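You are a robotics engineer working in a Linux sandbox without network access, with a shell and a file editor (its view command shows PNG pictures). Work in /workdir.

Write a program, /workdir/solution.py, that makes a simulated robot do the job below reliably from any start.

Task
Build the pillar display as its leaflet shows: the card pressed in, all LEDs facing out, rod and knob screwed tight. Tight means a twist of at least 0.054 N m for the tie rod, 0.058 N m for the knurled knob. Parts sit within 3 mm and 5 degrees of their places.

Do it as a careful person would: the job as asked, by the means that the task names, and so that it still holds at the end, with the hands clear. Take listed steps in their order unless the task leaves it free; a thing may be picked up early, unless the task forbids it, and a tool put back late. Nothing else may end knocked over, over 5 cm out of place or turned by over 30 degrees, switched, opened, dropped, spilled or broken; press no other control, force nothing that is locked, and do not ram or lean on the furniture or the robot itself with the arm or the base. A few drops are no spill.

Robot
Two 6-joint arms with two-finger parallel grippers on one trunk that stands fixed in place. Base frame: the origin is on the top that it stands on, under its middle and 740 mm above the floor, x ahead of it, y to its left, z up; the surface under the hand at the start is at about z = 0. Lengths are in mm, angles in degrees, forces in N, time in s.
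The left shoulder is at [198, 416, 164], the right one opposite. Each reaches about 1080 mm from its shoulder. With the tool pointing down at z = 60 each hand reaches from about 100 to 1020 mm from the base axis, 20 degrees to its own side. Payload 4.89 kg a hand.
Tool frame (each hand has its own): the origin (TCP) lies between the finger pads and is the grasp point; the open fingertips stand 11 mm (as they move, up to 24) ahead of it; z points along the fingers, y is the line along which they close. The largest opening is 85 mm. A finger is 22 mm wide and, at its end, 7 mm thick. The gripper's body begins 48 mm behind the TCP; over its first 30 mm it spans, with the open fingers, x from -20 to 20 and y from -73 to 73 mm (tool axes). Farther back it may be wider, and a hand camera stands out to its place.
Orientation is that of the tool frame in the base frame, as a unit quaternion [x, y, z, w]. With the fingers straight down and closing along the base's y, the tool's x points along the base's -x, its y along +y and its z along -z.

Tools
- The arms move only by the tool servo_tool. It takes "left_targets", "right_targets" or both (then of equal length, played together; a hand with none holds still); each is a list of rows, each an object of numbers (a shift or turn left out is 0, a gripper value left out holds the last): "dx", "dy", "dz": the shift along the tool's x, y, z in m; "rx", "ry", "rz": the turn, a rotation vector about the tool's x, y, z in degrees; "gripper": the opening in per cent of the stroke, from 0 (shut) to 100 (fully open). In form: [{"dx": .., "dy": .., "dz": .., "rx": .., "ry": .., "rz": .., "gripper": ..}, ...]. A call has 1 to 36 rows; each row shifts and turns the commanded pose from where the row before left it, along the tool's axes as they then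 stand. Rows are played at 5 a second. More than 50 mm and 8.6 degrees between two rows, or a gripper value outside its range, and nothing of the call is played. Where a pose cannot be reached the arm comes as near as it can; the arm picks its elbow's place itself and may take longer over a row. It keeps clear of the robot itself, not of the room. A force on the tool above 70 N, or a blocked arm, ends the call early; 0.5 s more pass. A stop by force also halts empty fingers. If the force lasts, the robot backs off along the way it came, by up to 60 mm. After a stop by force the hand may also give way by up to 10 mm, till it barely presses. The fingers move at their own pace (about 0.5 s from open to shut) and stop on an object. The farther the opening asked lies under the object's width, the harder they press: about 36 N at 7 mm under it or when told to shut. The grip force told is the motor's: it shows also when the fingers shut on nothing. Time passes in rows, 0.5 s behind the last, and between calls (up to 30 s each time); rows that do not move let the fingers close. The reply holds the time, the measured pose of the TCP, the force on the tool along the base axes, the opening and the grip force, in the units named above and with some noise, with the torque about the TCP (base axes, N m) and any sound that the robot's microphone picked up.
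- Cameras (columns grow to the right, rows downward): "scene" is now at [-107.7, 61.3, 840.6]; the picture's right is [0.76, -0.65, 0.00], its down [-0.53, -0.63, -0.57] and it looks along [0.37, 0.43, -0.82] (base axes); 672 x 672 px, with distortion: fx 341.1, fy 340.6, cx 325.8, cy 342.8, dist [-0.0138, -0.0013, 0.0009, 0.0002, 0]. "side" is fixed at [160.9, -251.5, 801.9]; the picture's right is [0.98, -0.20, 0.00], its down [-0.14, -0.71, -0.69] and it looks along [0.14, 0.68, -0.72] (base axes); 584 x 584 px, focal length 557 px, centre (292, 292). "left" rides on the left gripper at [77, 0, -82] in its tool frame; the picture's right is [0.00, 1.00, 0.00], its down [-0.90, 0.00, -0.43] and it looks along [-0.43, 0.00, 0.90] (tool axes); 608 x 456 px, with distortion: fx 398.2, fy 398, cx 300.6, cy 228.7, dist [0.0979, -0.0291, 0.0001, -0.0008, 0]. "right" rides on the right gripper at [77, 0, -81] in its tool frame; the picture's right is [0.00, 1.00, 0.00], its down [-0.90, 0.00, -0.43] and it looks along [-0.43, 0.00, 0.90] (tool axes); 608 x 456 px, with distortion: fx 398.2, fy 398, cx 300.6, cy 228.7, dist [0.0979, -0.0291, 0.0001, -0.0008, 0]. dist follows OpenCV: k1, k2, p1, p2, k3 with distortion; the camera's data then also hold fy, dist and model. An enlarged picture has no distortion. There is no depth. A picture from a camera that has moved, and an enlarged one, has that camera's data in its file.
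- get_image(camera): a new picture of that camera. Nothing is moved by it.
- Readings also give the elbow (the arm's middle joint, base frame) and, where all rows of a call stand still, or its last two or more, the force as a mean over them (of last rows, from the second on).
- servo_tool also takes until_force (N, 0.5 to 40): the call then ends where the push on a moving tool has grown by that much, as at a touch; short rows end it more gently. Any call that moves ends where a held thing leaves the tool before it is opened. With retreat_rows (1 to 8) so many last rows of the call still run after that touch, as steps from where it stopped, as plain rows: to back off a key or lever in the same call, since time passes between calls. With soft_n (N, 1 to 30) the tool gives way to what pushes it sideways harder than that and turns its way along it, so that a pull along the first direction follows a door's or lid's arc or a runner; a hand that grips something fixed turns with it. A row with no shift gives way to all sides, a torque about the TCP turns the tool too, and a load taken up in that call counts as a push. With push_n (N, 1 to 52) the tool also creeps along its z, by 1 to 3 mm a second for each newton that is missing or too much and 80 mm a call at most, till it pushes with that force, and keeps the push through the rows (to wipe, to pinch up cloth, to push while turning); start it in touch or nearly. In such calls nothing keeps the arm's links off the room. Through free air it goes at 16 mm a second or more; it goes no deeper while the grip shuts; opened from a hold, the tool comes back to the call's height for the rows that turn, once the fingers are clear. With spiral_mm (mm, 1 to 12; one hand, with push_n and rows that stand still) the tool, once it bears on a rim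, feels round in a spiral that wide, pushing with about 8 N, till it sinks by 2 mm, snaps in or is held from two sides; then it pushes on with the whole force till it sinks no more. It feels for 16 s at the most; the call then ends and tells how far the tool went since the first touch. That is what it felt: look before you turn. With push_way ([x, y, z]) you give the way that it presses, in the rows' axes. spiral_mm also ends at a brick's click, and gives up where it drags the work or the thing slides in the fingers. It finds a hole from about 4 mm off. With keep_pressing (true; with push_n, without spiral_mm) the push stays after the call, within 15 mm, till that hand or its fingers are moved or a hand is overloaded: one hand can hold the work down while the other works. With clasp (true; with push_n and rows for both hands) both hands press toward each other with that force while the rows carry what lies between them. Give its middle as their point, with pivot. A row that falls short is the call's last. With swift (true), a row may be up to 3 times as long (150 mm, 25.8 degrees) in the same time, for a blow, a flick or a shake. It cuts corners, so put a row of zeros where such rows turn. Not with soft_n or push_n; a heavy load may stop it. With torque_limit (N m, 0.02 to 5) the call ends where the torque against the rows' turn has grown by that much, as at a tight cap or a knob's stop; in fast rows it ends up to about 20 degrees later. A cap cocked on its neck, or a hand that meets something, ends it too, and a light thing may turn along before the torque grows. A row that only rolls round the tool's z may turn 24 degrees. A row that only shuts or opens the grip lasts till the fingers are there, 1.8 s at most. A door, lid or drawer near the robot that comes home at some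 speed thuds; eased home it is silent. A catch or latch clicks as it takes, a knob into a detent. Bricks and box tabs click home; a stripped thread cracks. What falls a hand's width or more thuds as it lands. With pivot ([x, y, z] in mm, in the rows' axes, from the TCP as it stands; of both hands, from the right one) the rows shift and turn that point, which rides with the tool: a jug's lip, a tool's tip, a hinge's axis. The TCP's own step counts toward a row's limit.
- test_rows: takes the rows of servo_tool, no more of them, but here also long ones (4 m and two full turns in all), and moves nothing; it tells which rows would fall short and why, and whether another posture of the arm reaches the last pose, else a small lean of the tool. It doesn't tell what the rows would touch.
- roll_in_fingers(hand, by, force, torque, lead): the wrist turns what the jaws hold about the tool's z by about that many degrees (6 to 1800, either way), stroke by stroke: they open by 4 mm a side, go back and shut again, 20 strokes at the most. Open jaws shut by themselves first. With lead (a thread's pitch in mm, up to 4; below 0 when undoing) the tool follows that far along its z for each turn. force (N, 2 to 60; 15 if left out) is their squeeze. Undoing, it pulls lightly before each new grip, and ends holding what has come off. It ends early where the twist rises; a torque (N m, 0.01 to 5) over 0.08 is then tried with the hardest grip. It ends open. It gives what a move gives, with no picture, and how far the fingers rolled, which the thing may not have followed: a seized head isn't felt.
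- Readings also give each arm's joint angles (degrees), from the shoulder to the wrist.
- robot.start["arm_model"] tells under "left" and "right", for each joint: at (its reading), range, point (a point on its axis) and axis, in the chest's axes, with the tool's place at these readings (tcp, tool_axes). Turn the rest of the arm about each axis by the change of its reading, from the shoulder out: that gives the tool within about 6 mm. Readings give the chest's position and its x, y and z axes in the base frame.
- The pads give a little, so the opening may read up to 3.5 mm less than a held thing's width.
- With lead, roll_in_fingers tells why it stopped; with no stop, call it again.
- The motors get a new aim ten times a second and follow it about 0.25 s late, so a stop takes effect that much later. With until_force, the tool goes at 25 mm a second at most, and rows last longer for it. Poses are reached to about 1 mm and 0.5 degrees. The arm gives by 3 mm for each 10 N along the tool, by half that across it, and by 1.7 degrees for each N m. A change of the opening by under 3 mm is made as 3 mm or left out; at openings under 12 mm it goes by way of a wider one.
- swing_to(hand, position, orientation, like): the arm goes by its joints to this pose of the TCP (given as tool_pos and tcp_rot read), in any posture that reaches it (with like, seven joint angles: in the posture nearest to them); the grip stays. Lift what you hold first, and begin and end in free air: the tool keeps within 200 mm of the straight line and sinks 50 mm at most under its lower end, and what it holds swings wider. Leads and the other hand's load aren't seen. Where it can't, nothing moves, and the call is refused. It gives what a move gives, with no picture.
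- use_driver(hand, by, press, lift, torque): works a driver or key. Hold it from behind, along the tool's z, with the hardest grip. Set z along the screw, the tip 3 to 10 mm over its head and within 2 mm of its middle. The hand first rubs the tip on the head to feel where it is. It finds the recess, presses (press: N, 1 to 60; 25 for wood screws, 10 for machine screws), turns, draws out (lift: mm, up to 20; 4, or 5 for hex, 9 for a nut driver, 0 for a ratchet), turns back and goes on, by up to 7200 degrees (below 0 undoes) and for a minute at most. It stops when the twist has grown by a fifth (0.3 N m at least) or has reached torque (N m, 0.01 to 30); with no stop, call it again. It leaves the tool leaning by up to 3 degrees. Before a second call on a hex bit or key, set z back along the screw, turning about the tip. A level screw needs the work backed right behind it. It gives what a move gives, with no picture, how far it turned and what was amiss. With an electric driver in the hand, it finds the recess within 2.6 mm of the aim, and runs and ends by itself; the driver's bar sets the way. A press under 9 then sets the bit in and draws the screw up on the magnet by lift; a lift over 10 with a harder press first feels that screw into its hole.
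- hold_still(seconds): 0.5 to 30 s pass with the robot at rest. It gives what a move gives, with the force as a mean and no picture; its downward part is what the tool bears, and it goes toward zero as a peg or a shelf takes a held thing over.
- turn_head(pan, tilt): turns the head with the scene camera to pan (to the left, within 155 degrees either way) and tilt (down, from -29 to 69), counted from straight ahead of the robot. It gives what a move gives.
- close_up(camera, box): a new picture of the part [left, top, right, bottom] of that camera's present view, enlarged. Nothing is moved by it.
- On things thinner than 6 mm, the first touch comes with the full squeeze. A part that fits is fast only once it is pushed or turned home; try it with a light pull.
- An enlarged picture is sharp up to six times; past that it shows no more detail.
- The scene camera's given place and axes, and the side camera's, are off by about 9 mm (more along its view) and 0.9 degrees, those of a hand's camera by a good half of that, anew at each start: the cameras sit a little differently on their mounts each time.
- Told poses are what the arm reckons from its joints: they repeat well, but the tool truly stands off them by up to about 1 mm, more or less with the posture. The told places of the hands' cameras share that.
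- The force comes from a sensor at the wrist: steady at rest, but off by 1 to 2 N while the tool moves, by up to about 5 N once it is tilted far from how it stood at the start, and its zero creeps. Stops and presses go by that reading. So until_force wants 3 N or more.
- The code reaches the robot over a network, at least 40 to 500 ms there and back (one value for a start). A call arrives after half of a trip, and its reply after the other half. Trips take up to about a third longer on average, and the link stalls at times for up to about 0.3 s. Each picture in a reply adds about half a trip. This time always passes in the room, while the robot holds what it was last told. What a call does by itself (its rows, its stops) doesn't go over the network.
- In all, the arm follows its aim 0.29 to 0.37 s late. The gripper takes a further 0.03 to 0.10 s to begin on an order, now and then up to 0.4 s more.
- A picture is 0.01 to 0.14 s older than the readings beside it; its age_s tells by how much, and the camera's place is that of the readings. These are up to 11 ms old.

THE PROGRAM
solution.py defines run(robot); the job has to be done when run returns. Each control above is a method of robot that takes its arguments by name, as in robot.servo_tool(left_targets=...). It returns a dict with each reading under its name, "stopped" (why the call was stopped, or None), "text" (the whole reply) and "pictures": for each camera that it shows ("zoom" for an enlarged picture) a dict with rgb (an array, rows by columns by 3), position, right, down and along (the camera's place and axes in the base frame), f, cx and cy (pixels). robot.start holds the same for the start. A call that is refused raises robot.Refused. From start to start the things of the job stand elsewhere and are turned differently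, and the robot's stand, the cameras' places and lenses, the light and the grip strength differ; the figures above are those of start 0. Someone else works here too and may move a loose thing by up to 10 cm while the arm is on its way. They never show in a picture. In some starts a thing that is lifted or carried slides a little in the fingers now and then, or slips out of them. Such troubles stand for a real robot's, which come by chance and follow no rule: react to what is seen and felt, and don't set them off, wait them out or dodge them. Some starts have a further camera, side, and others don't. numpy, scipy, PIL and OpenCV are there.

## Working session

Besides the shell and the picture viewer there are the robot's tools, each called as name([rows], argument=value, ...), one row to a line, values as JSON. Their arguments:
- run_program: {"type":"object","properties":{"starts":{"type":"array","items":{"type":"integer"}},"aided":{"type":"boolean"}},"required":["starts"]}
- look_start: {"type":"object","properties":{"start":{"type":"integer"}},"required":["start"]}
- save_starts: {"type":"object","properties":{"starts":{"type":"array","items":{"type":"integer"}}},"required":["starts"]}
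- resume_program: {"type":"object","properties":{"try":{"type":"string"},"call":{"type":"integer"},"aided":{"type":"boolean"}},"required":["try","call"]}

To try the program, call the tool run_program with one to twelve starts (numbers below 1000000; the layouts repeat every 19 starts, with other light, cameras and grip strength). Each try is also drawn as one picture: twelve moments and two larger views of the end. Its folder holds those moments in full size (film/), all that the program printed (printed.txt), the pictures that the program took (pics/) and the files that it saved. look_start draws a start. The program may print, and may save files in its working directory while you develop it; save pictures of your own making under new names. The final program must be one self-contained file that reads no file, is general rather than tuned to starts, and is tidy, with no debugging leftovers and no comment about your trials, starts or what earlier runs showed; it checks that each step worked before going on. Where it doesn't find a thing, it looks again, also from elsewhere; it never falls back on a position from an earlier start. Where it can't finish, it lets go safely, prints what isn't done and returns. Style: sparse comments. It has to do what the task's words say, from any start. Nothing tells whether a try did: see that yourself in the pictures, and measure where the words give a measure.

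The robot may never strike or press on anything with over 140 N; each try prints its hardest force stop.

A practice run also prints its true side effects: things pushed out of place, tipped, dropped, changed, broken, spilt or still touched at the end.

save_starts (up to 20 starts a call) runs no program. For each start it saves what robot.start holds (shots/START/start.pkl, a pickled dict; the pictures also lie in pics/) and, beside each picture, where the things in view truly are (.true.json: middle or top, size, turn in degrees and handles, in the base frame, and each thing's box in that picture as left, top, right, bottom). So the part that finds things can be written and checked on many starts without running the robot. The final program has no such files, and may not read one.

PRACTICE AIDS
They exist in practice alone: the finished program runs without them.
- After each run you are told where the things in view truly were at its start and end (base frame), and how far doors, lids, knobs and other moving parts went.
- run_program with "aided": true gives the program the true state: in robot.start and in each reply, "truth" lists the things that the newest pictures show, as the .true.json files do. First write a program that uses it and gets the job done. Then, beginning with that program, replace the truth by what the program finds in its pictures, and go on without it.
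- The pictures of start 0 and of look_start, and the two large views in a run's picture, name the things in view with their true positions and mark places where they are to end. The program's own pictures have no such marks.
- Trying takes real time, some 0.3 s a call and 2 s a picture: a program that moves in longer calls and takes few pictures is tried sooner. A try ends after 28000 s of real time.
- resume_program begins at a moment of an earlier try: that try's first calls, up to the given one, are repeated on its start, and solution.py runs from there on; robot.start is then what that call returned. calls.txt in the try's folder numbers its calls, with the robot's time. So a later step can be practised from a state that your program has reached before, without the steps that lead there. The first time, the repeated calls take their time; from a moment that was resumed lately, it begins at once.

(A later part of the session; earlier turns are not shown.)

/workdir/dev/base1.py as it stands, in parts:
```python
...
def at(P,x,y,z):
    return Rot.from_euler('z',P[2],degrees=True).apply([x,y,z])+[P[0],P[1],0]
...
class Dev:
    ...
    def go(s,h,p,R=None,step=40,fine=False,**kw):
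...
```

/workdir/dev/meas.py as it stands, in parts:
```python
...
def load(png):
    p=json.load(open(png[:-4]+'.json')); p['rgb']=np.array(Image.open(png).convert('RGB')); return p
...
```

resume_program(try="020_start4", call=332)

```text
start 4: the program ran to its end; ended at 778 s after 18 calls; force stops 1, the hardest at 82 N; side effects: none; picture: runs/022_start4/film.png
truly, at the start (base frame, mm): pillar base middle [349.0, 54.0, 21.0], turned -154.0 degrees; corner post middle [224.0, 328.0, 75.0], turned -91.0 degrees; corner post middle [223.0, 273.0, 75.0], turned -91.0 degrees; corner post middle [288.0, 327.0, 75.0], turned -91.0 degrees; corner post middle [287.0, 272.0, 75.0], turned -91.0 degrees; narrow led module middle [237.0, -103.0, 64.0], turned -92.0 degrees; narrow led module middle [291.0, -105.0, 64.0], turned -92.0 degrees; narrow led module middle [345.0, -107.0, 64.0], turned -92.0 degrees; narrow led module middle [399.0, -108.0, 64.0], turned -92.0 degrees; pillar cap middle [135.0, -257.0, 13.0], turned 144.0 degrees; player card middle [286.0, 217.0, 34.0], turned -91.0 degrees; tie rod middle [219.0, 220.0, 83.0], turned -91.0 degrees; knurled knob middle [178.0, -4.0, 9.0], turned -139.0 degrees; pillar leaflet middle [570.0, 154.0, 133.0], turned -88.0 degrees; module holder middle [318.0, -106.0, 14.0], turned -92.0 degrees; post holder middle [255.0, 273.0, 14.0], turned -91.0 degrees
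truly, at the end (base frame, mm): pillar base middle [349.0, 54.0, 21.0], turned -154.0 degrees; corner post middle [298.0, 71.0, 85.0], turned -64.0 degrees; corner post middle [332.0, 3.0, 85.0], turned -64.0 degrees; corner post middle [366.0, 104.0, 85.0], turned -63.0 degrees; corner post middle [399.0, 36.0, 85.0], turned -64.0 degrees; narrow led module middle [366.0, 19.0, 94.0], turned 26.0 degrees; narrow led module middle [315.0, 37.0, 94.0], turned -64.0 degrees; narrow led module middle [332.0, 87.0, 94.0], turned -154.0 degrees; narrow led module middle [383.0, 70.0, 94.0], turned 116.0 degrees; pillar cap middle [348.0, 54.0, 161.0], turned 116.0 degrees; tie rod middle [349.0, 54.0, 105.0], turned -147.0 degrees; knurled knob middle [298.0, 77.0, 169.0], turned -99.0 degrees; module holder middle [318.0, -106.0, 14.0], turned -92.0 degrees; pillar leaflet middle [570.0, 154.0, 133.0], turned -88.0 degrees; carrying handle middle [421.0, -470.0, 26.0], turned -90.0 degrees; post holder middle [254.0, 273.0, 14.0], turned -91.0 degrees
[35.7, -1.7, 0.0, 112.3, 110.0, 92.1, 22.2]
grip 0 t 757.5 [353.55  53.08 208.  ] F [0.1, -0.3, 0.3] M [0.02, 0.03, -0.01] w 0.0 22.9 {'stops so far': '1, the hardest at 82 N'}
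 t 759.0 [353.55  53.08 208.  ] F [0.2, -0.3, -0.2] M [0.02, 0.04, -0.01] w 0.0 23.6 {'stops so far': '1, the hardest at 82 N'}
0 0.01 None 0.0 None
1 -0.02 None 0.0 None
2 0.0 None 0.0 None
3 -0.01 None 0.0 None
4 -0.01 None 0.0 None
5 -0.01 None 0.0 None
6 -0.01 None 0.0 None
7 0.0 None 0.0 None
8 0.0 None 0.0 None
9 -0.02 None 0.0 None
10 0.0 None 0.0 None
11 0.01 None 0.0 None
12 -0.01 None 0.0 None
13 -0.01 None 0.0 None
grip 45 t 777.7 [353.95  53.28 207.2 ] F [-0.4, -1.2, 0.0] M [0.15, -0.05, 0.0] w 44.9 0.1 {'stops so far': '1, the hardest at 82 N'}
```

View /tmp/m.png

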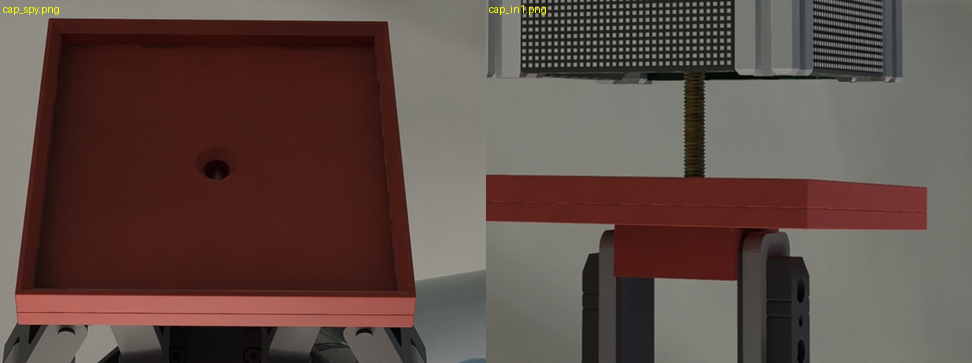

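```bash
cd /workdir && python3 - <<'EOF'
import pickle, numpy as np, cv2, json
from PIL import Image
np.set_printoptions(precision=2,suppress=True,linewidth=170)
ims=[]
for s in range(19):
    d=pickle.load(open(f'shots/{s}/start.pkl','rb')); p=d['pictures']['scene']
    if s in (0,1,5,8): print(s,d['head pan, tilt'],p['position'],p['along'], d['pictures']['left']['along'], d['pictures']['left']['position'], d['left_tool_pos'],d['left_tcp_rot'])
    R=np.array([p['right'],p['down'],p['along']]).T
    xs=np.arange(900,-200,-6.);ys=np.arange(1300,-1100,-6.)
    P=np.stack(list(np.meshgrid(xs,ys,indexing='ij'))+[np.zeros((len(xs),len(ys)))],-1)
    c=(P-p['position'])@R; z=np.maximum(c[...,2],1)
    u=(c[...,0]/z*p['f']+p['cx']).astype(np.float32); v=(c[...,1]/z*p['f']+p['cy']).astype(np.float32)
    o=cv2.remap(p['rgb'],u,v,cv2.INTER_LINEAR)
    for y in (1000,500,0,-500): cv2.line(o,(int((1300-y)/6),0),(int((1300-y)/6),8),(255,255,0))
    for x in (700,500,0): cv2.line(o,(0,int((900-x)/6)),(8,int((900-x)/6)),(255,255,0))
    cv2.putText(o,str(s),(12,14),0,0.5,(255,0,255))
    ims.append(o)
ims.append(ims[0]*0)
Image.fromarray(np.vstack([np.hstack(ims[i:i+4]) for i in range(0,20,4)])).save('/tmp/m.png')
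print(d['pictures']['left'].keys())
print(json.load(open('shots/4/pics/000_side.true.json'))['things'][:30:3])
EOF
```

```text
0 [49.5, 55.3] [-107.7   61.3  840.6] [ 0.37  0.43 -0.82] [ 0.43 -0.   -0.9 ] [131.5 914.8 426.6] [208.1, 915.3, 344.8] [0.001, 1.0, 0.0, 0.0]
1 [-1.6, 57.9] [-84.3  -2.2 839.2] [ 0.53 -0.02 -0.85] [ 0.43  0.   -0.9 ] [564.9  90.3 332.5] [641.1, 89.9, 250.8] [0.0, 1.0, 0.0, 0.0]
5 [-12.9, 50.7] [-77.7 -18.8 849.3] [ 0.62 -0.14 -0.77] [ 0.43 -0.   -0.9 ] [483.7   2.9 395.9] [561.1, 3.4, 314.5] [0.0, 1.0, 0.0, 0.0]
8 [45.7, 46.9] [-98.2  63.3 855.1] [ 0.48  0.49 -0.73] [ 0.43  0.   -0.9 ] [361.  479.  432.8] [437.3, 478.9, 351.2] [0.001, 1.0, 0.0, 0.0]
dict_keys(['position', 'right', 'down', 'along', 'f', 'cx', 'cy', 'fy', 'dist', 'model', 'age_s', 'rgb'])
[{'name': 'pillar base', 'centre': [349.0, 54.0, 21.0], 'size': [130.0, 130.0, 42.0], 'yaw': -154.0, 'tilt': 0, 'foot_top_z': [0.0, 42.0], 'box': [320, 266, 388, 318]}, {'name': 'corner post', 'centre': [288.0, 327.0, 75.0], 'size': [15.0, 15.0, 141.0], 'yaw': -91.0, 'tilt': 0, 'foot_top_z': [4.0, 145.0], 'box': [353, 181, 361, 222]}, {'name': 'narrow led module', 'centre': [291.0, -105.0, 64.0], 'size': [67.0, 13.0, 120.0], 'yaw': -92.0, 'tilt': 0, 'foot_top_z': [4.0, 124.0], 'box': [302, 289, 318, 344]}, {'name': 'pillar cap', 'centre': [135.0, -257.0, 13.0], 'size': [99.0, 99.0, 26.0], 'yaw': 144.0, 'tilt': 0, 'foot_top_z': [0.0, 26.0], 'box': [178, 346, 246, 407]}, {'name': 'knurled knob', 'centre': [178.0, -4.0, 9.0], 'size': [28.0, 28.0, 17.0], 'yaw': -139.0, 'tilt': 0, 'foot_top_z': [0.0, 17.0], 'box': [270, 288, 282, 301]}, {'name': 'post holder', 'centre': [255.0, 273.0, 14.0], 'size': [160.0, 110.0, 28.0], 'yaw': -91.0, 'tilt': 0, 'foot_top_z': [0.0, 28.0], 'box': [308, 211, 363, 258]}]
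```

View /tmp/m.png

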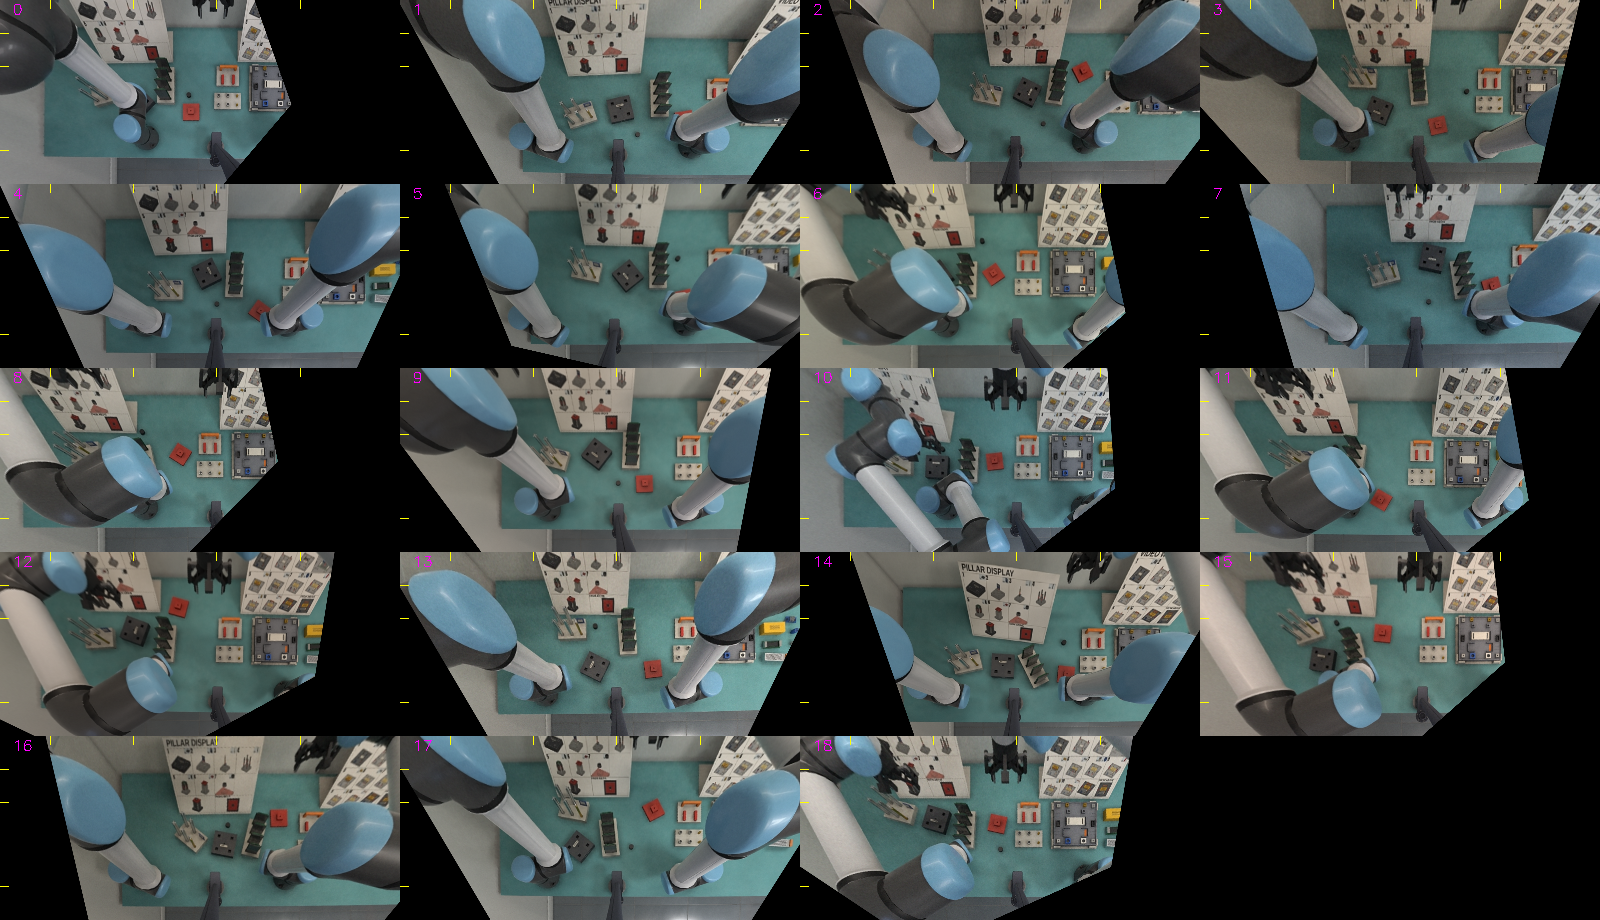

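```bash
mkdir -p /workdir/src && cd /workdir && python3 -c "
import pickle
d=pickle.load(open('shots/4/start.pkl','rb'));p=d['pictures']['left']
print({k:(v.tolist() if hasattr(v,'tolist') else v) for k,v in p.items() if k!='rgb'}); print(d['left_tool_pos'],d['left_tcp_rot']); print(list(d.keys()))
p=pickle.load(open('runs/020_start4/knob_pre.pkl','rb')); print({k:(v.tolist() if hasattr(v,'tolist') else v) for k,v in p.items() if k not in('rgb','state')}, p['state']['left_tool_pos'],p['state']['left_tcp_rot'], p['state']['text'])
"
cat > src/a_shapes.py <<'EOF'
"""Builds the pillar display: card, tie rod, four posts, four LED modules, cap and knob.

Lengths are in mm and angles in degrees; poses are 4 x 4 matrices.
"""
import itertools
import math
import re

import cv2
import numpy as np
from scipy.optimize import least_squares
from scipy.spatial.transform import Rotation

UP = np.array([0.0, 0.0, 1.0])


class Trouble(Exception):
    """A step did not work."""


# ---------------------------------------------------------------- poses

def shift(x=0.0, y=0.0, z=0.0):
    T = np.eye(4)
    T[:3, 3] = x, y, z
    return T


def turn(x=0.0, y=0.0, z=0.0):
    T = np.eye(4)
    T[:3, :3] = Rotation.from_rotvec([x, y, z], degrees=True).as_matrix()
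    return T


def flat(x, y, yaw, z=0.0):
    return shift(x, y, z) @ turn(z=yaw)


def twist(v):
    return shift(*v[:3]) @ turn(*v[3:6])


def untwist(T):
    return np.r_[T[:3, 3], Rotation.from_matrix(T[:3, :3]).as_rotvec(degrees=True)]


def apply(T, points):
    return np.asarray(points, float) @ T[:3, :3].T + T[:3, 3]


def yaw_of(T):
    return math.degrees(math.atan2(T[1, 0], T[0, 0]))


def norm(v):
    return np.linalg.norm(v, axis=-1)


def gap(A, B):
    """Distance and angle between two poses."""
    v = untwist(inv(A) @ B)
    return norm(v[:3]), norm(v[3:])


def blend(A, B, f):
    v = untwist(inv(A) @ B)
    return A @ twist(f * v)


inv = np.linalg.inv
DOWN = turn(y=180)


# ---------------------------------------------------------------- the kit

def box(hx, hy, z0, z1, x=0.0, y=0.0):
    return np.array([[x - hx, y - hy, z0], [x + hx, y + hy, z1]], float)


def outline(hx, hy, z, x=0.0, y=0.0):
    c = [(x + i * hx, y + j * hy, z) for i, j in ((-1, -1), (1, -1), (1, 1), (-1, 1))]
    return [(c[k], c[(k + 1) % 4]) for k in range(4)]


def uprights(hx, hy, z0, z1, x=0.0, y=0.0):
    return [((x + i * hx, y + j * hy, z0), (x + i * hx, y + j * hy, z1)) for i in (-1, 1) for j in (-1, 1)]


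def circle(r, z, x=0.0, y=0.0, n=16):
    c = [(x + r * math.cos(a), y + r * math.sin(a), z) for a in np.linspace(0, 2 * math.pi, n + 1)]
    return list(zip(c, c[1:]))


class Shape:
    """Boxes, round pieces (radius, foot, top) and the edges that show in pictures."""

    def __init__(self, boxes=(), rounds=(), edges=()):
        self.boxes = np.array(list(boxes) + [box(r, r, a, b) for r, a, b in rounds])
        self.screens = np.array(list(boxes) + [box(0.7 * r, 0.7 * r, a, b) for r, a, b in rounds])
        self.rounds = rounds
        self.edges = np.array(edges, float).reshape(-1, 2, 3)
        self.bounds = np.array([self.boxes[:, 0].min(0), self.boxes[:, 1].max(0)])
        self.height = self.bounds[1, 2]


CORNERS = ((1, 1), (-1, 1), (-1, -1), (1, -1))
POST_HOLES = ((0, -32), (0, 32), (-55, -32), (-55, 32))
RACK_SLOTS = (-81, -27, 27, 81)

SHAPES = {
    'base': Shape(
        [box(65, 65, 0, 34), box(20.1, 4.5, 34, 42, y=17)],
        edges=outline(65, 65, 34) + outline(20.1, 4.5, 42, y=17)
        + [e for i, j in CORNERS for e in outline(8.95, 8.95, 34, 37.5 * i, 37.5 * j)]),
    'holder': Shape([box(80, 55, 0, 28)], edges=outline(80, 55, 28)),
    'rack': Shape([box(50, 105, 0, 28)], edges=outline(50, 105, 28)),
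    'card': Shape(
        [box(20, 1, 7, 59), box(16, 1, 0, 7), box(13, 3.5, 34, 52)],
        edges=outline(20, 1, 59) + uprights(20, 1, 7, 59) + outline(20, 1, 7) + outline(16, 1, 0)),
    'rod': Shape(rounds=[(6, 7, 121), (3, 121, 157), (3, 0, 7)]),
    'post': Shape([box(7.5, 7.5, 0, 141)], edges=uprights(7.5, 7.5, 2, 139)),
    'module': Shape(
        [box(30, 2.5, 0, 120, y=-4), box(33.5, 1.5, 0, 120), box(25, 2.5, 3, 117, y=4)],
        edges=outline(30, 2.5, 120, y=-4) + uprights(30, 2.5, 0, 120, y=-4) + outline(30, 2.5, 0, y=-4)),
    'cap': Shape(
        [box(49.5, 49.5, 0, 12), box(17, 17, 12, 26)],
        edges=outline(49.5, 49.5, 12) + outline(17, 17, 26) + circle(3.4, 26, n=8)),
    'knob': Shape(rounds=[(13.6, 0, 17)]),
}

SEATS = {
    'card': [shift(0, 17, 35.5)],
    'rod': [shift(z=26.5)],
    'post': [shift(37.5 * i, 37.5 * j, 14) for i, j in CORNERS],
    'module': [turn(z=a) @ shift(0, -37.5, 34) for a in (0, 90, 180, 270)],
    'cap': [shift(z=148.5)],
    'knob': [shift(z=174.5)],
}
# How far above its seat a part meets the mouth that takes it.
STROKE = {'card': 6.5, 'rod': 7.5, 'post': 20, 'module': 121, 'cap': 35, 'knob': 9}
# Turns about its own axis that leave a part the same.
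TURNS = {'card': (0,), 'post': range(0, 360, 90), 'module': (0,), 'cap': range(0, 360, 90),
         'rod': range(0, 360, 45), 'knob': range(0, 360, 45)}
ORDER = ('card', 'rod') + ('post',) * 4 + ('module',) * 4 + ('cap', 'knob')


class Thing:
    """A thing that lies on the table (no parent) or rides on another thing or in a hand."""

    def __init__(self, kind, local, parent=None):
        self.kind, self.local, self.parent = kind, local, parent
        self.shape = SHAPES[kind]
        self.home = None if parent is None else (parent, local)

    @property
    def T(self):
        return self.local if self.parent is None else self.parent.T @ self.local

    def attach(self, parent, T):
        self.parent = parent
        self.local = T if parent is None else inv(parent.T) @ T

    def middle(self):
        return apply(self.T, self.shape.bounds.mean(0))


def stock(holder, rack):
    """The parts as they come, standing in the two holders."""
    parts = [Thing('card', shift(55, 32, 4), holder), Thing('rod', shift(54, -33, 4), holder)]
    parts += [Thing('post', shift(x, y, 4), holder) for x, y in POST_HOLES]
    return parts + [Thing('module', shift(0, y, 4), rack) for y in RACK_SLOTS]


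def box_distances(points, T, boxes):
    """Signed distance from each point to the nearest of the boxes at pose T."""
    p = (points - T[:3, 3]) @ T[:3, :3]
    best = np.inf
    for low, high in boxes:
        d = np.abs(p - (low + high) / 2) - (high - low) / 2
        best = np.minimum(best, norm(np.maximum(d, 0)) + np.minimum(d.max(-1), 0))
    return best


def fill(low, high, largest):
    """Balls (x, y, z, radius) that fill a box."""
    low, high = np.minimum(low, high), np.maximum(low, high)
    r = min((high - low).min() / 2, largest)
    axes = [np.linspace(a + r, b - r, math.ceil((b - a - 2 * r) / (1.5 * r) - 1e-6) + 1) for a, b in zip(low, high)]
    return np.array([(*p, r) for p in itertools.product(*axes)])
EOF
cat > src/b_arm.py <<'EOF'


# ---------------------------------------------------------------- the arms

PAD = 12.0  # a grasp's point lies this far ahead of the TCP
MAST = np.array([(0, 0, 0, 55), (-60, 0, 25, 45)] + [(-135, 0, z, 55) for z in range(30, 900, 70)], float)


def finger_boxes(opening):
    half = opening / 2
    tip = math.sqrt(57 ** 2 - (half - 5) ** 2) - 32.5
    one = [((-11, half, tip - 7), (11, half + 7, tip)), ((-11, half, tip - 38), (11, half + 14, tip - 6)),
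           ((-14, half + 2, tip - 58), (14, half + 32, tip - 40)), ((-18, 20, -84), (18, 65 + opening / 8, -56)),
           ((-18, half / 2 + 8, -58), (18, half / 2 + 48, tip - 58))]
    one = np.array(one, float)
    return np.sort(np.concatenate([one, one * (1, -1, 1)]), axis=1)


def hand_balls(opening, known={}):
    """The gripper and its camera as balls in the tool frame, margins included."""
    key = round(opening)
    if key not in known:
        balls = [fill(low, high, 5 if high[2] > -30 else 10) for low, high in finger_boxes(key)]
        balls = np.concatenate(balls) + (0, 0, 0, 1)
        body = [(0, 0, -74, 28), (0, 22, -74, 27), (0, -22, -74, 27), (0, 0, -115, 44), (0, 0, -155, 46),
                (83, 0, -96, 26), (55, 0, -112, 22), (-44, 0, -102, 31)]
        known[key] = np.concatenate([balls, body])
    return known[key]


def part_balls(shape):
    return np.concatenate([fill(low, high, 9) for low, high in shape.boxes if (high - low).min() > 5]
                          or [fill(*shape.bounds, 9)])


class Arm:
    """A UR5e in its elbow-up posture.

    A config is (heading, reach and height of the wrist, pitch, lean, roll), angles in radians.
    """
    UPPER, FORE, SHOULDER, ASIDE, WRIST, TOOL = 425.0, 392.0, 164.0, 134.0, 100.0, 242.0
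    HOUSING = (70.0, 115.0, 160.0)

    def __init__(self, name, foot):
        self.name, self.foot = name, np.array([foot[0], foot[1], 0.0])
        self.side = -1.0 if name == 'left' else 1.0
        self.column = np.array([(*foot[:2], z, r) for z, r in ((15, 80), (80, 66), (160, 66), (195, 62))])
        self.T, self.aim = np.eye(4), np.eye(4)
        self.opening, self.held = 85.0, None
        self.eye, self.calibrated = np.eye(4), False

    def axes(self, heading, pitch):
        zero = np.zeros_like(heading)
        ahead = np.stack([np.cos(heading), np.sin(heading), zero], -1)
        left = np.stack([-np.sin(heading), np.cos(heading), zero], -1)
        c, s = np.cos(pitch)[..., None], np.sin(pitch)[..., None]
        return ahead, left, c * ahead - s * UP, -s * ahead - c * UP

    def config(self, T):
        x, z = T[..., :3, 0], T[..., :3, 2]
        w = T[..., :3, 3] - self.TOOL * z - self.foot
        reach = np.sqrt(np.maximum(w[..., 0] ** 2 + w[..., 1] ** 2 - self.ASIDE ** 2, 0))
        heading = np.arctan2(w[..., 1], w[..., 0]) - self.side * np.arctan2(self.ASIDE, reach)
        heading = (heading + math.pi) % (2 * math.pi) - math.pi
        ahead, left, _, _ = self.axes(heading, heading)
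        pitch = np.arctan2(-(z * ahead).sum(-1), -z[..., 2])
        link = self.axes(heading, pitch)[2]
        lean = np.arcsin(np.clip((z * left).sum(-1), -1, 1))
        roll = np.arctan2((x * np.cross(z, link)).sum(-1), -(x * link).sum(-1))
        return np.stack([heading, reach, w[..., 2], pitch, lean, roll], -1)

    def pose(self, c):
        heading, reach, height, pitch, lean, roll = np.moveaxis(c, -1, 0)
        ahead, left, link, down = self.axes(heading, pitch)
        z = np.cos(lean)[..., None] * down + np.sin(lean)[..., None] * left
        x = np.sin(roll)[..., None] * np.cross(z, link) - np.cos(roll)[..., None] * link
        T = np.zeros(heading.shape + (4, 4))
        T[..., :3, 0], T[..., :3, 1], T[..., :3, 2], T[..., 3, 3] = x, np.cross(z, x), z, 1
        T[..., :3, 3] = (self.foot + reach[..., None] * ahead + self.side * self.ASIDE * left
                         + height[..., None] * UP + self.TOOL * z)
        return T

    def links(self, T):
        """For poses T: the room left to the joints' limits, and the links as balls."""
        heading, reach, height, pitch, lean, roll = np.moveaxis(self.config(T), -1, 0)
        ahead, left, link, _ = self.axes(heading, pitch)
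        inward = self.side * left
        a, h = reach - self.WRIST * np.cos(pitch), height + self.WRIST * np.sin(pitch) - self.SHOULDER
        span = np.maximum(np.hypot(a, h), 40)
        lift = np.arctan2(a, h) - np.arccos(
            np.clip((span ** 2 + self.UPPER ** 2 - self.FORE ** 2) / (2 * span * self.UPPER), -1, 1))
        room = np.minimum.reduce([
            span - 162, 800 - span, reach - 50, 3 * (166 - np.degrees(np.abs(heading))),
            3 * (168 - np.degrees(np.abs(roll))), 3 * (np.degrees(lift) + 88), 3 * (66 - np.degrees(np.abs(lean)))])
        shoulder = self.foot + self.SHOULDER * UP
        elbow = shoulder + self.UPPER * (np.sin(lift)[:, None] * ahead + np.cos(lift)[:, None] * UP)
        wrist = shoulder + a[:, None] * ahead + h[:, None] * UP
        hand, z = T[:, :3, 3] - self.TOOL * T[:, :3, 2], T[:, :3, 2]
        balls = [(shoulder + s * inward, 64) for s in self.HOUSING]
        balls += [(shoulder + f * (elbow - shoulder) + 138 * inward, 60) for f in np.linspace(0.1, 0.9, 7)]
        balls += [(elbow + s * inward, 72) for s in (7, 80, 150)]
        balls += [(elbow + f * (wrist - elbow) + 7 * inward, 54) for f in np.linspace(0.15, 0.9, 6)]
        balls += [(wrist + s * inward, 54) for s in (-15, 60, 130)]
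        balls += [(wrist + self.ASIDE * inward - 25 * link, 54), (hand - 50 * link, 54),
                  (hand - 20 * z, 54), (hand + 45 * z, 50)]
        return room, np.stack([np.c_[p, np.full(len(p), r)] for p, r in balls], 1)

    def carried(self, T, balls):
        """Balls given in the tool frame, at poses T."""
        points = np.einsum('nij,kj->nki', T[:, :3, :3], balls[:, :3]) + T[:, None, :3, 3]
        return np.concatenate([points, np.broadcast_to(balls[:, 3:], points.shape[:2] + (1,))], -1)

    def body(self, T):
        """The whole arm as a few large balls."""
        hand = np.array([(0, 0, -5, 42), (0, 42, -55, 42), (0, -42, -55, 42), (0, 0, -120, 52), (75, 0, -100, 34)])
        return np.concatenate([self.links(T)[1], self.carried(T, hand)], 1)


def ball_gaps(a, b):
    """The least gap between balls a (poses, balls, 4) and balls b, for each pose."""
    d = norm(a[:, :, None, :3] - b[..., None, :, :3]) - a[:, :, None, 3] - b[..., None, :, 3]
    return d.min((1, 2))


class World:
    """What stands where, and how much room an arm has among it."""

    def __init__(self, arms):
        self.arms, self.things, self.fixed = arms, [], []

    def other(self, arm):
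        return self.arms[arm is self.arms[0]]

    def on(self, parent, kind=None):
        return [t for t in self.things if t.parent is parent and kind in (None, t.kind)]

    def solids(self, ignore=()):
        loose = [t for t in self.things if not isinstance(t.parent, Arm) and t not in ignore]
        return [(t.T, t.shape.boxes) for t in loose] + self.fixed

    def ball_room(self, balls, ignore=(), cap=40.0):
        room = np.minimum((balls[..., 2] - balls[..., 3]).min(-1) + 1, cap)
        for T, boxes in self.solids(ignore):
            corners = apply(T, list(itertools.product(*zip(boxes[:, 0].min(0), boxes[:, 1].max(0)))))
            reach = balls[..., 3:] + cap
            near = ((balls[..., :3] > corners.min(0) - reach) & (balls[..., :3] < corners.max(0) + reach)).all(-1)
            if near.any():
                picked = balls[near]
                np.minimum.at(room, np.nonzero(near)[0], box_distances(picked[:, :3], T, boxes) - picked[:, 3])
        return room

    def room(self, arm, poses, opening, ignore=(), load=None):
        """The least free distance at each pose; below zero it is out of reach or touches something."""
        T = np.array(poses).reshape(-1, 4, 4)
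        room, links = arm.links(T)
        outer = arm.body(T)[:, 13:]
        room = np.minimum(room, ball_gaps(outer[:, 9:], links[:, :10]) + 2)
        room = np.minimum(room, ball_gaps(outer, np.concatenate([arm.column, self.other(arm).column])))
        room = np.minimum(room, ball_gaps(np.concatenate([links[:, 3:13], outer], 1), MAST))
        live = room > -5
        if live.any():
            hand = hand_balls(opening) if load is None else np.concatenate([hand_balls(opening), load])
            hand = arm.carried(T[live], hand)
            room[live] = np.minimum.reduce([room[live], self.ball_room(links[live], ignore),
                                            self.ball_room(hand, ignore, 20.0)])
            if load is not None:
                robot = np.concatenate([links[live, :10], np.tile(arm.column, (live.sum(), 1, 1))], 1)
                room[live] = np.minimum(room[live], ball_gaps(hand[:, -len(load):], robot))
        return room

    def swing(self, arm, ignore=()):
        """The headings that the arm can turn to before its shoulder sweeps into something."""
        now = arm.config(arm.T)[0]
        headings = now + np.radians(np.arange(-200, 201))
        inward = arm.side * arm.axes(headings, headings)[1]
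        balls = [np.c_[arm.foot + arm.SHOULDER * UP + s * inward, np.full(len(inward), 64)] for s in arm.HOUSING]
        room = self.ball_room(np.stack(balls, 1), ignore)
        tight = room < min(room[200], 1) - 0.01
        above, below = np.nonzero(tight[200:])[0], np.nonzero(tight[200::-1])[0]
        return (headings[201 - below[0]] if len(below) else -math.pi,
                headings[199 + above[0]] if len(above) else math.pi)
EOF
cat > src/c_plan.py <<'EOF'


# ---------------------------------------------------------------- choosing grasps

class Grasp:
    """Where the tool is in a part's frame."""

    def __init__(self, yaw, tilt, height, width, aside=0.0, cost=0.0, y=0.0):
        self.G = shift(0, y, height) @ turn(z=yaw) @ shift(aside) @ DOWN @ turn(y=tilt) @ shift(z=-PAD)
        self.width = width
        self.cost = cost + (tilt / 15) ** 2 + abs(aside) / 10


def above(floor, tilt):
    """The grasp's height at which the lower corner of a tilted finger is at floor."""
    t = math.radians(abs(tilt))
    return floor + 12.5 * math.cos(t) + 11 * math.sin(t)


def grasps(kind):
    halves, quarters, eighths = (0, 180), range(0, 360, 90), range(0, 360, 45)
    if kind == 'card':
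        return [Grasp(a, t, h, 7, cost=(h - 46) / 4) for a in halves for t in (0, 20, -20, 32, -32) for h in (46, 52)]
    if kind == 'rod':
        return [Grasp(a, 0, 110, 12) for a in eighths]
    if kind == 'post':
        return [Grasp(a, t, 123, 15) for a in quarters for t in (0, 15, -15, 28, -28, 42)]
    if kind == 'module':
        return [Grasp(a, t, 107, 13, math.copysign(s, t), -2) for a in halves
                for t in (24, -24, 32, -32, 42, -42) for s in (0, 5, 10)]
    if kind == 'cap':
        return [Grasp(a, t, above(13.5, t), 34) for a in quarters for t in (0, 14, -14, 28, -28, 42)]
    if kind == 'knob':
        return [Grasp(a, 0, 14.5, 28) for a in eighths]
    return [Grasp(a, t, above(35.5, t), 9, y=17) for a in halves for t in (0, 15, -15, 30, -30, 42)]


def raised(T, height):
    return shift(z=height) @ T


def lift_of(part):
    """How far a part has to rise before it is free."""
    return 36.0 if part.parent is not None else 25.0


class Option:
    def __init__(self, cost, arm, grasp, target):
        self.cost, self.arm, self.grasp, self.target = cost, arm, grasp, target


class Planner:
    SPARE, LOOSE = 18.0, 8.0  # the opening over a part's width when taking it and when letting go

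    def __init__(self, world):
        self.world = world

    def rate(self, arm, strokes, opening, ignore):
        """The cost of each stroke (a list of poses); infinite where it cannot be made."""
        T = np.array(strokes)
        room = self.world.room(arm, T, opening, ignore).reshape(T.shape[:2]).min(1)
        config = arm.config(T)
        low, high = self.world.swing(arm, ignore)
        free = (room >= 0) & (config[..., 0].min(1) >= low) & (config[..., 0].max(1) <= high)
        cost = np.maximum(8 - room, 0) ** 2 / 12 + (np.abs(config[:, 0, 5]) / 2.2) ** 2
        return np.where(free, cost + np.maximum(np.abs(config[:, 0, 1] - 450) - 200, 0) / 60, np.inf)

    def options(self, part, targets, choices, stroke, arms=None):
        """The ways to take a part and set it down at one of the targets, the best first."""
        found = []
        for arm in arms or self.world.arms:
            width = choices[0].width
            picks = self.rate(arm, [[raised(part.T @ g.G, h) for h in (0, lift_of(part))] for g in choices],
                              width + self.SPARE, [part])
            pairs = [(g, c, T) for g, c in zip(choices, picks) if c < np.inf for T in targets]
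            if pairs:
                rises = sorted({0, min(stroke, 18), min(stroke, 45), stroke + 14})
                places = self.rate(arm, [[raised(T @ g.G, h) for h in rises] for g, _, T in pairs],
                                   width + self.LOOSE, [part])
                extra = 0 if arm.calibrated else 4
                found += [Option(g.cost + c + p + extra, arm, g, T) for (g, c, T), p in zip(pairs, places) if p < np.inf]
        return sorted(found, key=lambda o: o.cost)

    def free_seats(self, kind, base):
        taken = [t.local[:3, 3] for t in self.world.on(base, kind)]
        return [S for S in SEATS[kind] if all(norm(S[:3, 3] - p) > 10 for p in taken)]

    def seat_options(self, part, base, arms=None):
        targets = [base.T @ S @ turn(z=a) for S in self.free_seats(part.kind, base) for a in TURNS[part.kind]]
        return self.options(part, targets, grasps(part.kind), STROKE[part.kind], arms)
EOF
cat > dev/layouts.py <<'EOF'
import json, pickle, glob, numpy as np
def truth(s):
    out={}
    for f in glob.glob(f'/workdir/shots/{s%19}/pics/*.true.json'):
        for t in json.load(open(f))['things']:
            L=out.setdefault(t['name'],[])
            if all(np.linalg.norm(np.subtract(t['centre'],u['centre']))>1 for u in L): L.append(t)
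    return out
def layout(s):
    t=truth(s); P=lambda n:(*t[n][0]['centre'][:2],t[n][0]['yaw'])
    c=lambda n:np.mean([x['centre'][:2] for x in t[n]],0)
    y=t['corner post'][0]['yaw']; a=np.radians(y)
    L=dict(base=P('pillar base'),cap=P('pillar cap'),knob=P('knurled knob'),rack=(*c('narrow led module'),t['narrow led module'][0]['yaw']),
           holder=(*(c('corner post')+27.5*np.array([np.cos(a),np.sin(a)])),y))
    L['leaflet']=P('pillar leaflet') if 'pillar leaflet' in t else (622,L['holder'][1]-200,-90)
    return L
EOF
cat > dev/plan_test.py <<'EOF'
import sys,time,pickle; sys.path.insert(0,'/workdir/dev')
from layouts import *
exec(''.join(open(f'/workdir/src/{n}.py').read() for n in ('a_shapes','b_arm','c_plan')))
def setup(s):
    L=layout(s); st=pickle.load(open(f'/workdir/shots/{s}/start.pkl','rb'))
    arms=[Arm('left',(60,420)),Arm('right',(60,-420))]
    for a in arms:
        a.T=shift(*st[a.name+'_tool_pos']); a.T[:3,:3]=Rotation.from_quat(st[a.name+'_tcp_rot']).as_matrix()
    w=World(arms); th={k:Thing(k,flat(*L[k])) for k in ('base','holder','rack','cap','knob')}
    w.things=list(th.values())+stock(th['holder'],th['rack'])
    lx,ly,lyaw=L['leaflet']; F=flat(lx,ly,lyaw+90)
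    w.fixed=[(F,np.array([[[-97+37*k,-210,0],[97,210,53*k+53]] for k in range(5)],float)),(np.eye(4),np.array([[[lx+110,-3000,0],[3000,3000,3000]],[[-3000,L['holder'][1]+330,0],[3000,3000,3000]]],float))]
    return w,th
if __name__=='__main__':
  for s in range(19):
    w,th=setup(s); p=Planner(w); t0=time.time(); out=[]
    for kind in ORDER:
        best=None
        for part in [t for t in w.things if t.kind==kind and t.parent is not th['base']]:
            o=p.seat_options(part,th['base'])
            if o and (best is None or o[0].cost<best[1].cost): best=(part,o[0])
        if best is None:
            out.append(kind[0].upper()+'---'); part=[t for t in w.things if t.kind==kind and t.parent is not th['base']][0]; part.attach(th['base'],th['base'].T@p.free_seats(kind,th['base'])[0]); continue
        part,o=best; part.attach(th['base'],o.target); o.arm.calibrated=True
        out.append(f"{kind[0]}{o.arm.name[0].upper()}{o.cost:.0f}/{math.degrees(math.acos(-o.grasp.G[2,2])):.0f}")
    print(s,f'{time.time()-t0:.1f}s',' '.join(out))
EOF
python3 dev/plan_test.py
```

```text
{'position': [450.2, 191.6, 433.2], 'right': [0.0009, 1.0, 0.0012], 'down': [0.903, -0.0014, 0.4295], 'along': [0.4295, 0.0007, -0.903], 'f': 398.2, 'cx': 300.6, 'cy': 228.7, 'fy': 398.0, 'dist': [0.0979, -0.0291, 0.0001, -0.0008, 0.0], 'model': 'radial', 'age_s': 0.117}
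[526.9, 192.2, 351.3] [0.0, 1.0, 0.0, 0.0]
['stopped', 'text', 'time_s', 'left_tool_pos', 'left_tcp_rot', 'left_wrist_force', 'left_wrist_torque', 'left_gripper_width', 'left_grasp_force', 'left_joint angles', 'left_elbow', 'right_tool_pos', 'right_tcp_rot', 'right_wrist_force', 'right_wrist_torque', 'right_gripper_width', 'right_grasp_force', 'right_joint angles', 'right_elbow', 'chest position', 'chest axes', 'head pan, tilt', 'pictures', 'arm_model']
{'position': [140.1, 62.0, 152.2], 'right': [0.8687, 0.4954, -0.0003], 'down': [0.4476, -0.7847, 0.4288], 'along': [0.2122, -0.3727, -0.9034], 'f': 1211.8, 'cx': 335.3, 'cy': 132.8, 'age_s': 0.099} [178.2, -4.1, 70.3] [0.502, 0.865, 0.0, 0.0] time_s: 657.3
left_tool_pos: [178.2, -4.1, 70.3]
left_tcp_rot: [0.502, 0.865, 0.0, 0.0]
left_wrist_force: [-0.1, -0.4, 0.4]
left_wrist_torque: [0.03, 0.0, 0.0]
left_gripper_width: 45.6
left_grasp_force: 0.2
left_joint angles: [56.7, 5.4, 0.0, 129.1, 134.4, 90.0, -3.6]
left_elbow: [75.9, 383.0, 586.9]
right_tool_pos: [449.4, -459.9, 340.3]
right_tcp_rot: [-0.002, 1.0, -0.001, 0.003]
right_wrist_force: [-0.3, 1.1, -0.5]
right_wrist_torque: [-0.16, -0.01, -0.02]
right_gripper_width: 85.2
right_grasp_force: 0.0
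right_joint angles: [-25.9, -17.1, 0.0, 105.4, 88.6, 90.0, -26.1]
right_elbow: [-49.9, -358.9, 569.9]
left joints allow a turn about the tool's z of: [170.0, -170.0]
chest position: [0.0, -0.0, 164.1]
chest axes: [[1.0, 0.0, 0.0], [0.0, 1.0, 0.0], [0.0, 0.0, 1.0]]
head pan, tilt: [0.6, 66.2]
0 4.8s cL9/20 R--- pL0/0 pL1/15 pL2/15 P--- mL3/24 mL3/24 mL4/24 mL4/24 cL1/14 K---
1 9.8s cL8/20 rR4/0 pR0/0 pR0/0 pR1/0 pR1/0 mR3/24 mR3/24 mR3/24 mR4/24 cL3/14 kL2/0
2 8.9s cR8/20 rR0/0 pR0/0 pR0/0 pR1/0 pR1/0 mR3/24 mR3/24 mR3/24 mR4/24 cR0/0 kR2/0
3 8.0s cR12/20 rR2/0 pR3/15 pR3/0 pL4/0 pL2/0 mL3/24 mL3/24 mR3/24 mL4/24 cR0/0 kR2/0
4 9.8s cR8/20 rR0/0 pR1/0 pR1/15 pR2/15 pR2/0 mR3/24 mR3/24 mR3/24 mR4/24 cR2/14 kR2/0
5 7.9s cL8/20 rR4/0 pR0/0 pR0/0 pR1/0 pR1/0 mR3/24 mR3/24 mR4/24 mR4/24 cL4/0 kR2/0
6 3.0s cL9/20 R--- pL1/15 pL2/15 pL4/28 P--- mL3/24 mL3/24 mL4/24 mL4/24 cL0/0 K---
7 10.0s cL9/20 rR4/0 pR0/0 pR0/0 pR1/0 pR1/0 mL3/24 mL3/24 mR3/24 mR4/24 cR2/14 kL2/0
8 2.5s C--- R--- pL8/28 pL8/42 P--- P--- mL4/24 mL3/24 mL3/24 mL4/24 cL0/0 K---
9 9.2s cL9/20 rL0/0 pL0/0 pL0/0 pL0/0 pL0/0 mL3/24 mL3/24 mL4/24 mL4/24 cL0/0 kL2/0
10 2.5s cL10/32 R--- pL9/42 P--- P--- P--- mL3/24 mL3/24 mL3/24 mL4/24 cL1/0 kL4/0
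11 2.0s C--- R--- pL9/28 pL8/42 P--- P--- mL3/24 mL3/24 mL5/24 mR11/32 cL2/14 kL4/0
12 3.8s cL8/20 R--- pL1/0 pL1/15 pL2/15 pL5/28 mL3/24 mL3/24 mL4/24 mL4/24 cL0/0 K---
13 9.1s cL8/20 rR5/0 pL0/0 pL0/0 pR2/0 pR2/0 mL3/24 mR3/24 mR3/24 mR4/24 cR1/14 kR2/0
14 9.5s cR8/20 rR0/0 pR1/0 pR1/0 pR2/0 pR2/0 mR3/24 mR3/24 mR3/24 mR4/24 cR4/28 kR2/0
15 1.9s C--- R--- pL8/28 pL9/42 P--- P--- mL4/24 mL3/24 mL4/24 mL4/24 cL1/0 kL3/0
16 7.5s cR9/20 rR0/0 pR0/0 pR0/0 pR0/0 pR0/0 mR3/24 mR3/24 mR3/24 mR4/24 cR0/0 kR2/0
17 10.0s cL8/20 rL1/0 pL0/0 pL1/15 pL1/0 pL6/15 mL3/24 mL3/24 mL4/24 mL6/24 cL2/0 kL3/0
18 5.3s cL9/20 rL0/0 pL0/0 pL0/0 pL1/0 pL1/15 mL3/24 mL3/24 mL3/24 mL4/24 cL0/0 kL2/0
```

```bash
cd /workdir && cp dev/base1.py solution.py && cat >> solution.py <<'EOF'
def run(robot):
    d=Dev(robot); h='left'
    r=400
    for az in (20,30,40,50,60):
        d.go(h,[60+r*np.cos(np.radians(az)),420+r*np.sin(np.radians(az)),330],step=20)
        if d.last['stopped']: break
EOF
```

```text
(no output)
```

run_program(starts=[10,6])

```text
start 10: the program ran to its end; ended at 12 s after 5 calls; force stops 0; side effects: none; picture: runs/023_start10/film.png
truly, at the start (base frame, mm): pillar base middle [300.0, 470.0, 21.0], turned -92.0 degrees; corner post middle [280.0, 762.0, 75.0], turned -91.0 degrees; corner post middle [279.0, 707.0, 75.0], turned -91.0 degrees; corner post middle [344.0, 761.0, 75.0], turned -91.0 degrees; corner post middle [343.0, 706.0, 75.0], turned -91.0 degrees; narrow led module middle [237.0, 284.0, 64.0], turned -94.0 degrees; narrow led module middle [291.0, 280.0, 64.0], turned -94.0 degrees; narrow led module middle [345.0, 277.0, 64.0], turned -94.0 degrees; narrow led module middle [399.0, 274.0, 64.0], turned -94.0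 degrees; pillar cap middle [343.0, 129.0, 13.0], turned -83.0 degrees; player card middle [343.0, 651.0, 34.0], turned -91.0 degrees; tie rod middle [276.0, 654.0, 83.0], turned -91.0 degrees; knurled knob middle [416.0, 445.0, 9.0], turned 126.0 degrees; module holder middle [318.0, 279.0, 14.0], turned -94.0 degrees; magnet foot middle [312.0, -14.0, 18.0], turned -90.0 degrees; side lock middle [409.0, -38.0, 16.0], turned -90.0 degrees
truly, at the end (base frame, mm): pillar base middle [300.0, 470.0, 21.0], turned -92.0 degrees; corner post middle [280.0, 762.0, 75.0], turned -91.0 degrees; corner post middle [279.0, 707.0, 75.0], turned -91.0 degrees; corner post middle [344.0, 761.0, 75.0], turned -91.0 degrees; corner post middle [343.0, 706.0, 75.0], turned -91.0 degrees; narrow led module middle [238.0, 284.0, 64.0], turned -94.0 degrees; narrow led module middle [292.0, 281.0, 64.0], turned -94.0 degrees; narrow led module middle [346.0, 277.0, 64.0], turned -94.0 degrees; narrow led module middle [400.0, 274.0, 64.0], turned -94.0 degrees; pillar cap middle [343.0, 129.0, 13.0], turned -83.0 degrees; player card middle [343.0, 651.0, 34.0], turned -91.0 degrees; tie rod middle [276.0, 654.0, 83.0], turned -91.0 degrees; knurled knob middle [416.0, 445.0, 9.0], turned 126.0 degrees; magnet foot middle [312.0, -14.0, 18.0], turned -90.0 degrees; post holder middle [311.0, 706.0, 14.0], turned -91.0 degrees; side lock middle [409.0, -38.0, 16.0], turned -90.0 degrees

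start 6: the program ran to its end; ended at 9 s after 5 calls; force stops 0; side effects: none; picture: runs/023_start6/film.png
truly, at the start (base frame, mm): pillar base middle [347.0, 459.0, 21.0], turned -54.0 degrees; corner post middle [354.0, 747.0, 75.0], turned -115.0 degrees; corner post middle [331.0, 697.0, 75.0], turned -115.0 degrees; corner post middle [412.0, 720.0, 75.0], turned -115.0 degrees; corner post middle [389.0, 670.0, 75.0], turned -115.0 degrees; narrow led module middle [243.0, 287.0, 64.0], turned -92.0 degrees; narrow led module middle [297.0, 285.0, 64.0], turned -92.0 degrees; narrow led module middle [351.0, 283.0, 64.0], turned -92.0 degrees; narrow led module middle [405.0, 280.0, 64.0], turned -92.0 degrees; pillar cap middle [362.0, 136.0, 13.0], turned 34.0 degrees; player card middle [366.0, 620.0, 34.0], turned -115.0 degrees; tie rod middle [306.0, 650.0, 83.0], turned -115.0 degrees; knurled knob middle [562.0, 204.0, 9.0], turned 6.0 degrees; carrying handle middle [471.0, -70.0, 26.0], turned -90.0 degrees; side lock middle [409.0, -38.0, 16.0], turned -90.0 degrees; pillar leaflet middle [618.0, 461.0, 133.0], turned -88.0 degrees
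truly, at the end (base frame, mm): pillar base middle [347.0, 459.0, 21.0], turned -54.0 degrees; corner post middle [354.0, 747.0, 75.0], turned -115.0 degrees; corner post middle [331.0, 697.0, 75.0], turned -115.0 degrees; corner post middle [412.0, 720.0, 75.0], turned -115.0 degrees; corner post middle [389.0, 670.0, 75.0], turned -115.0 degrees; narrow led module middle [243.0, 288.0, 64.0], turned -93.0 degrees; narrow led module middle [297.0, 285.0, 64.0], turned -92.0 degrees; narrow led module middle [351.0, 283.0, 64.0], turned -92.0 degrees; narrow led module middle [405.0, 280.0, 64.0], turned -92.0 degrees; pillar cap middle [362.0, 136.0, 13.0], turned 34.0 degrees; player card middle [366.0, 620.0, 34.0], turned -115.0 degrees; tie rod middle [306.0, 650.0, 83.0], turned -115.0 degrees; knurled knob middle [562.0, 204.0, 9.0], turned 6.0 degrees; carrying handle middle [471.0, -70.0, 26.0], turned -90.0 degrees; side lock middle [409.0, -38.0, 16.0], turned -90.0 degrees; lock holder middle [435.0, -70.0, 7.0], turned -90.0 degrees
```

```bash
cd /workdir && cat > /tmp/t.py <<'EOF'
import sys; sys.path.insert(0,'/workdir/dev')
from plan_test import *
arms=[Arm('left',(60,420)),Arm('right',(60,-420))]; w=World(arms); a=arms[0]
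for z in (40,60,110,160,210,260,330):
    row=[]
    for roll in (0,45,-45,90,-90,135,-135,165):
        A=np.arange(30,300,3.); c=np.c_[0*A,A,0*A+z+242,0*A,0*A,0*A+np.radians(roll)]
        T=a.pose(c); assert np.allclose(a.config(T),c,atol=1e-6)
        r=w.room(a,T,85); row.append(int(A[np.nonzero(r<0)[0][-1]+1]) if (r<0).any() else 0)
    print(z,row)
w,th=setup(0); p=Planner(w); a=w.arms[0]
print(np.degrees(w.swing(a)))
rod=w.on(th['holder'],'rod')[0]; card=w.on(th['holder'],'card')[0]; card.attach(th['base'],th['base'].T@SEATS['card'][0])
for g in grasps('rod'):
    print(w.room(a,[rod.T@g.G],30,[rod]),w.room(a,[th['base'].T@SEATS['rod'][0]@g.G],20,[rod]),np.degrees(a.config(rod.T@g.G))[[0,5]])
EOF
python3 /tmp/t.py
```

```text
40 [213, 213, 213, 213, 213, 213, 213, 213]
60 [186, 186, 186, 186, 186, 186, 186, 186]
110 [159, 135, 138, 147, 147, 135, 135, 114]
160 [105, 120, 123, 132, 132, 123, 120, 105]
210 [90, 90, 90, 90, 90, 90, 90, 90]
260 [51, 51, 51, 51, 51, 51, 51, 51]
330 [51, 51, 51, 51, 51, 51, 51, 51]
[-180.  180.]
[20.] [-2.33957415] [  62.78651406 -136.78651406]
[12.29451613] [-2.33957415] [ 62.78651406 -91.78651406]
[-0.90748708] [-2.33957415] [ 62.78651406 -46.78651406]
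[13.54892969] [-2.33957415] [62.78651406 -1.78651406]
[20.] [-28.75650136] [62.78651406 43.21348594]
[12.29451613] [-2.33957415] [62.78651406 88.21348594]
[-0.90748708] [-2.33957415] [ 62.78651406 133.21348594]
[-30.64045782] [-2.33957415] [ 62.78651406 178.21348594]
```

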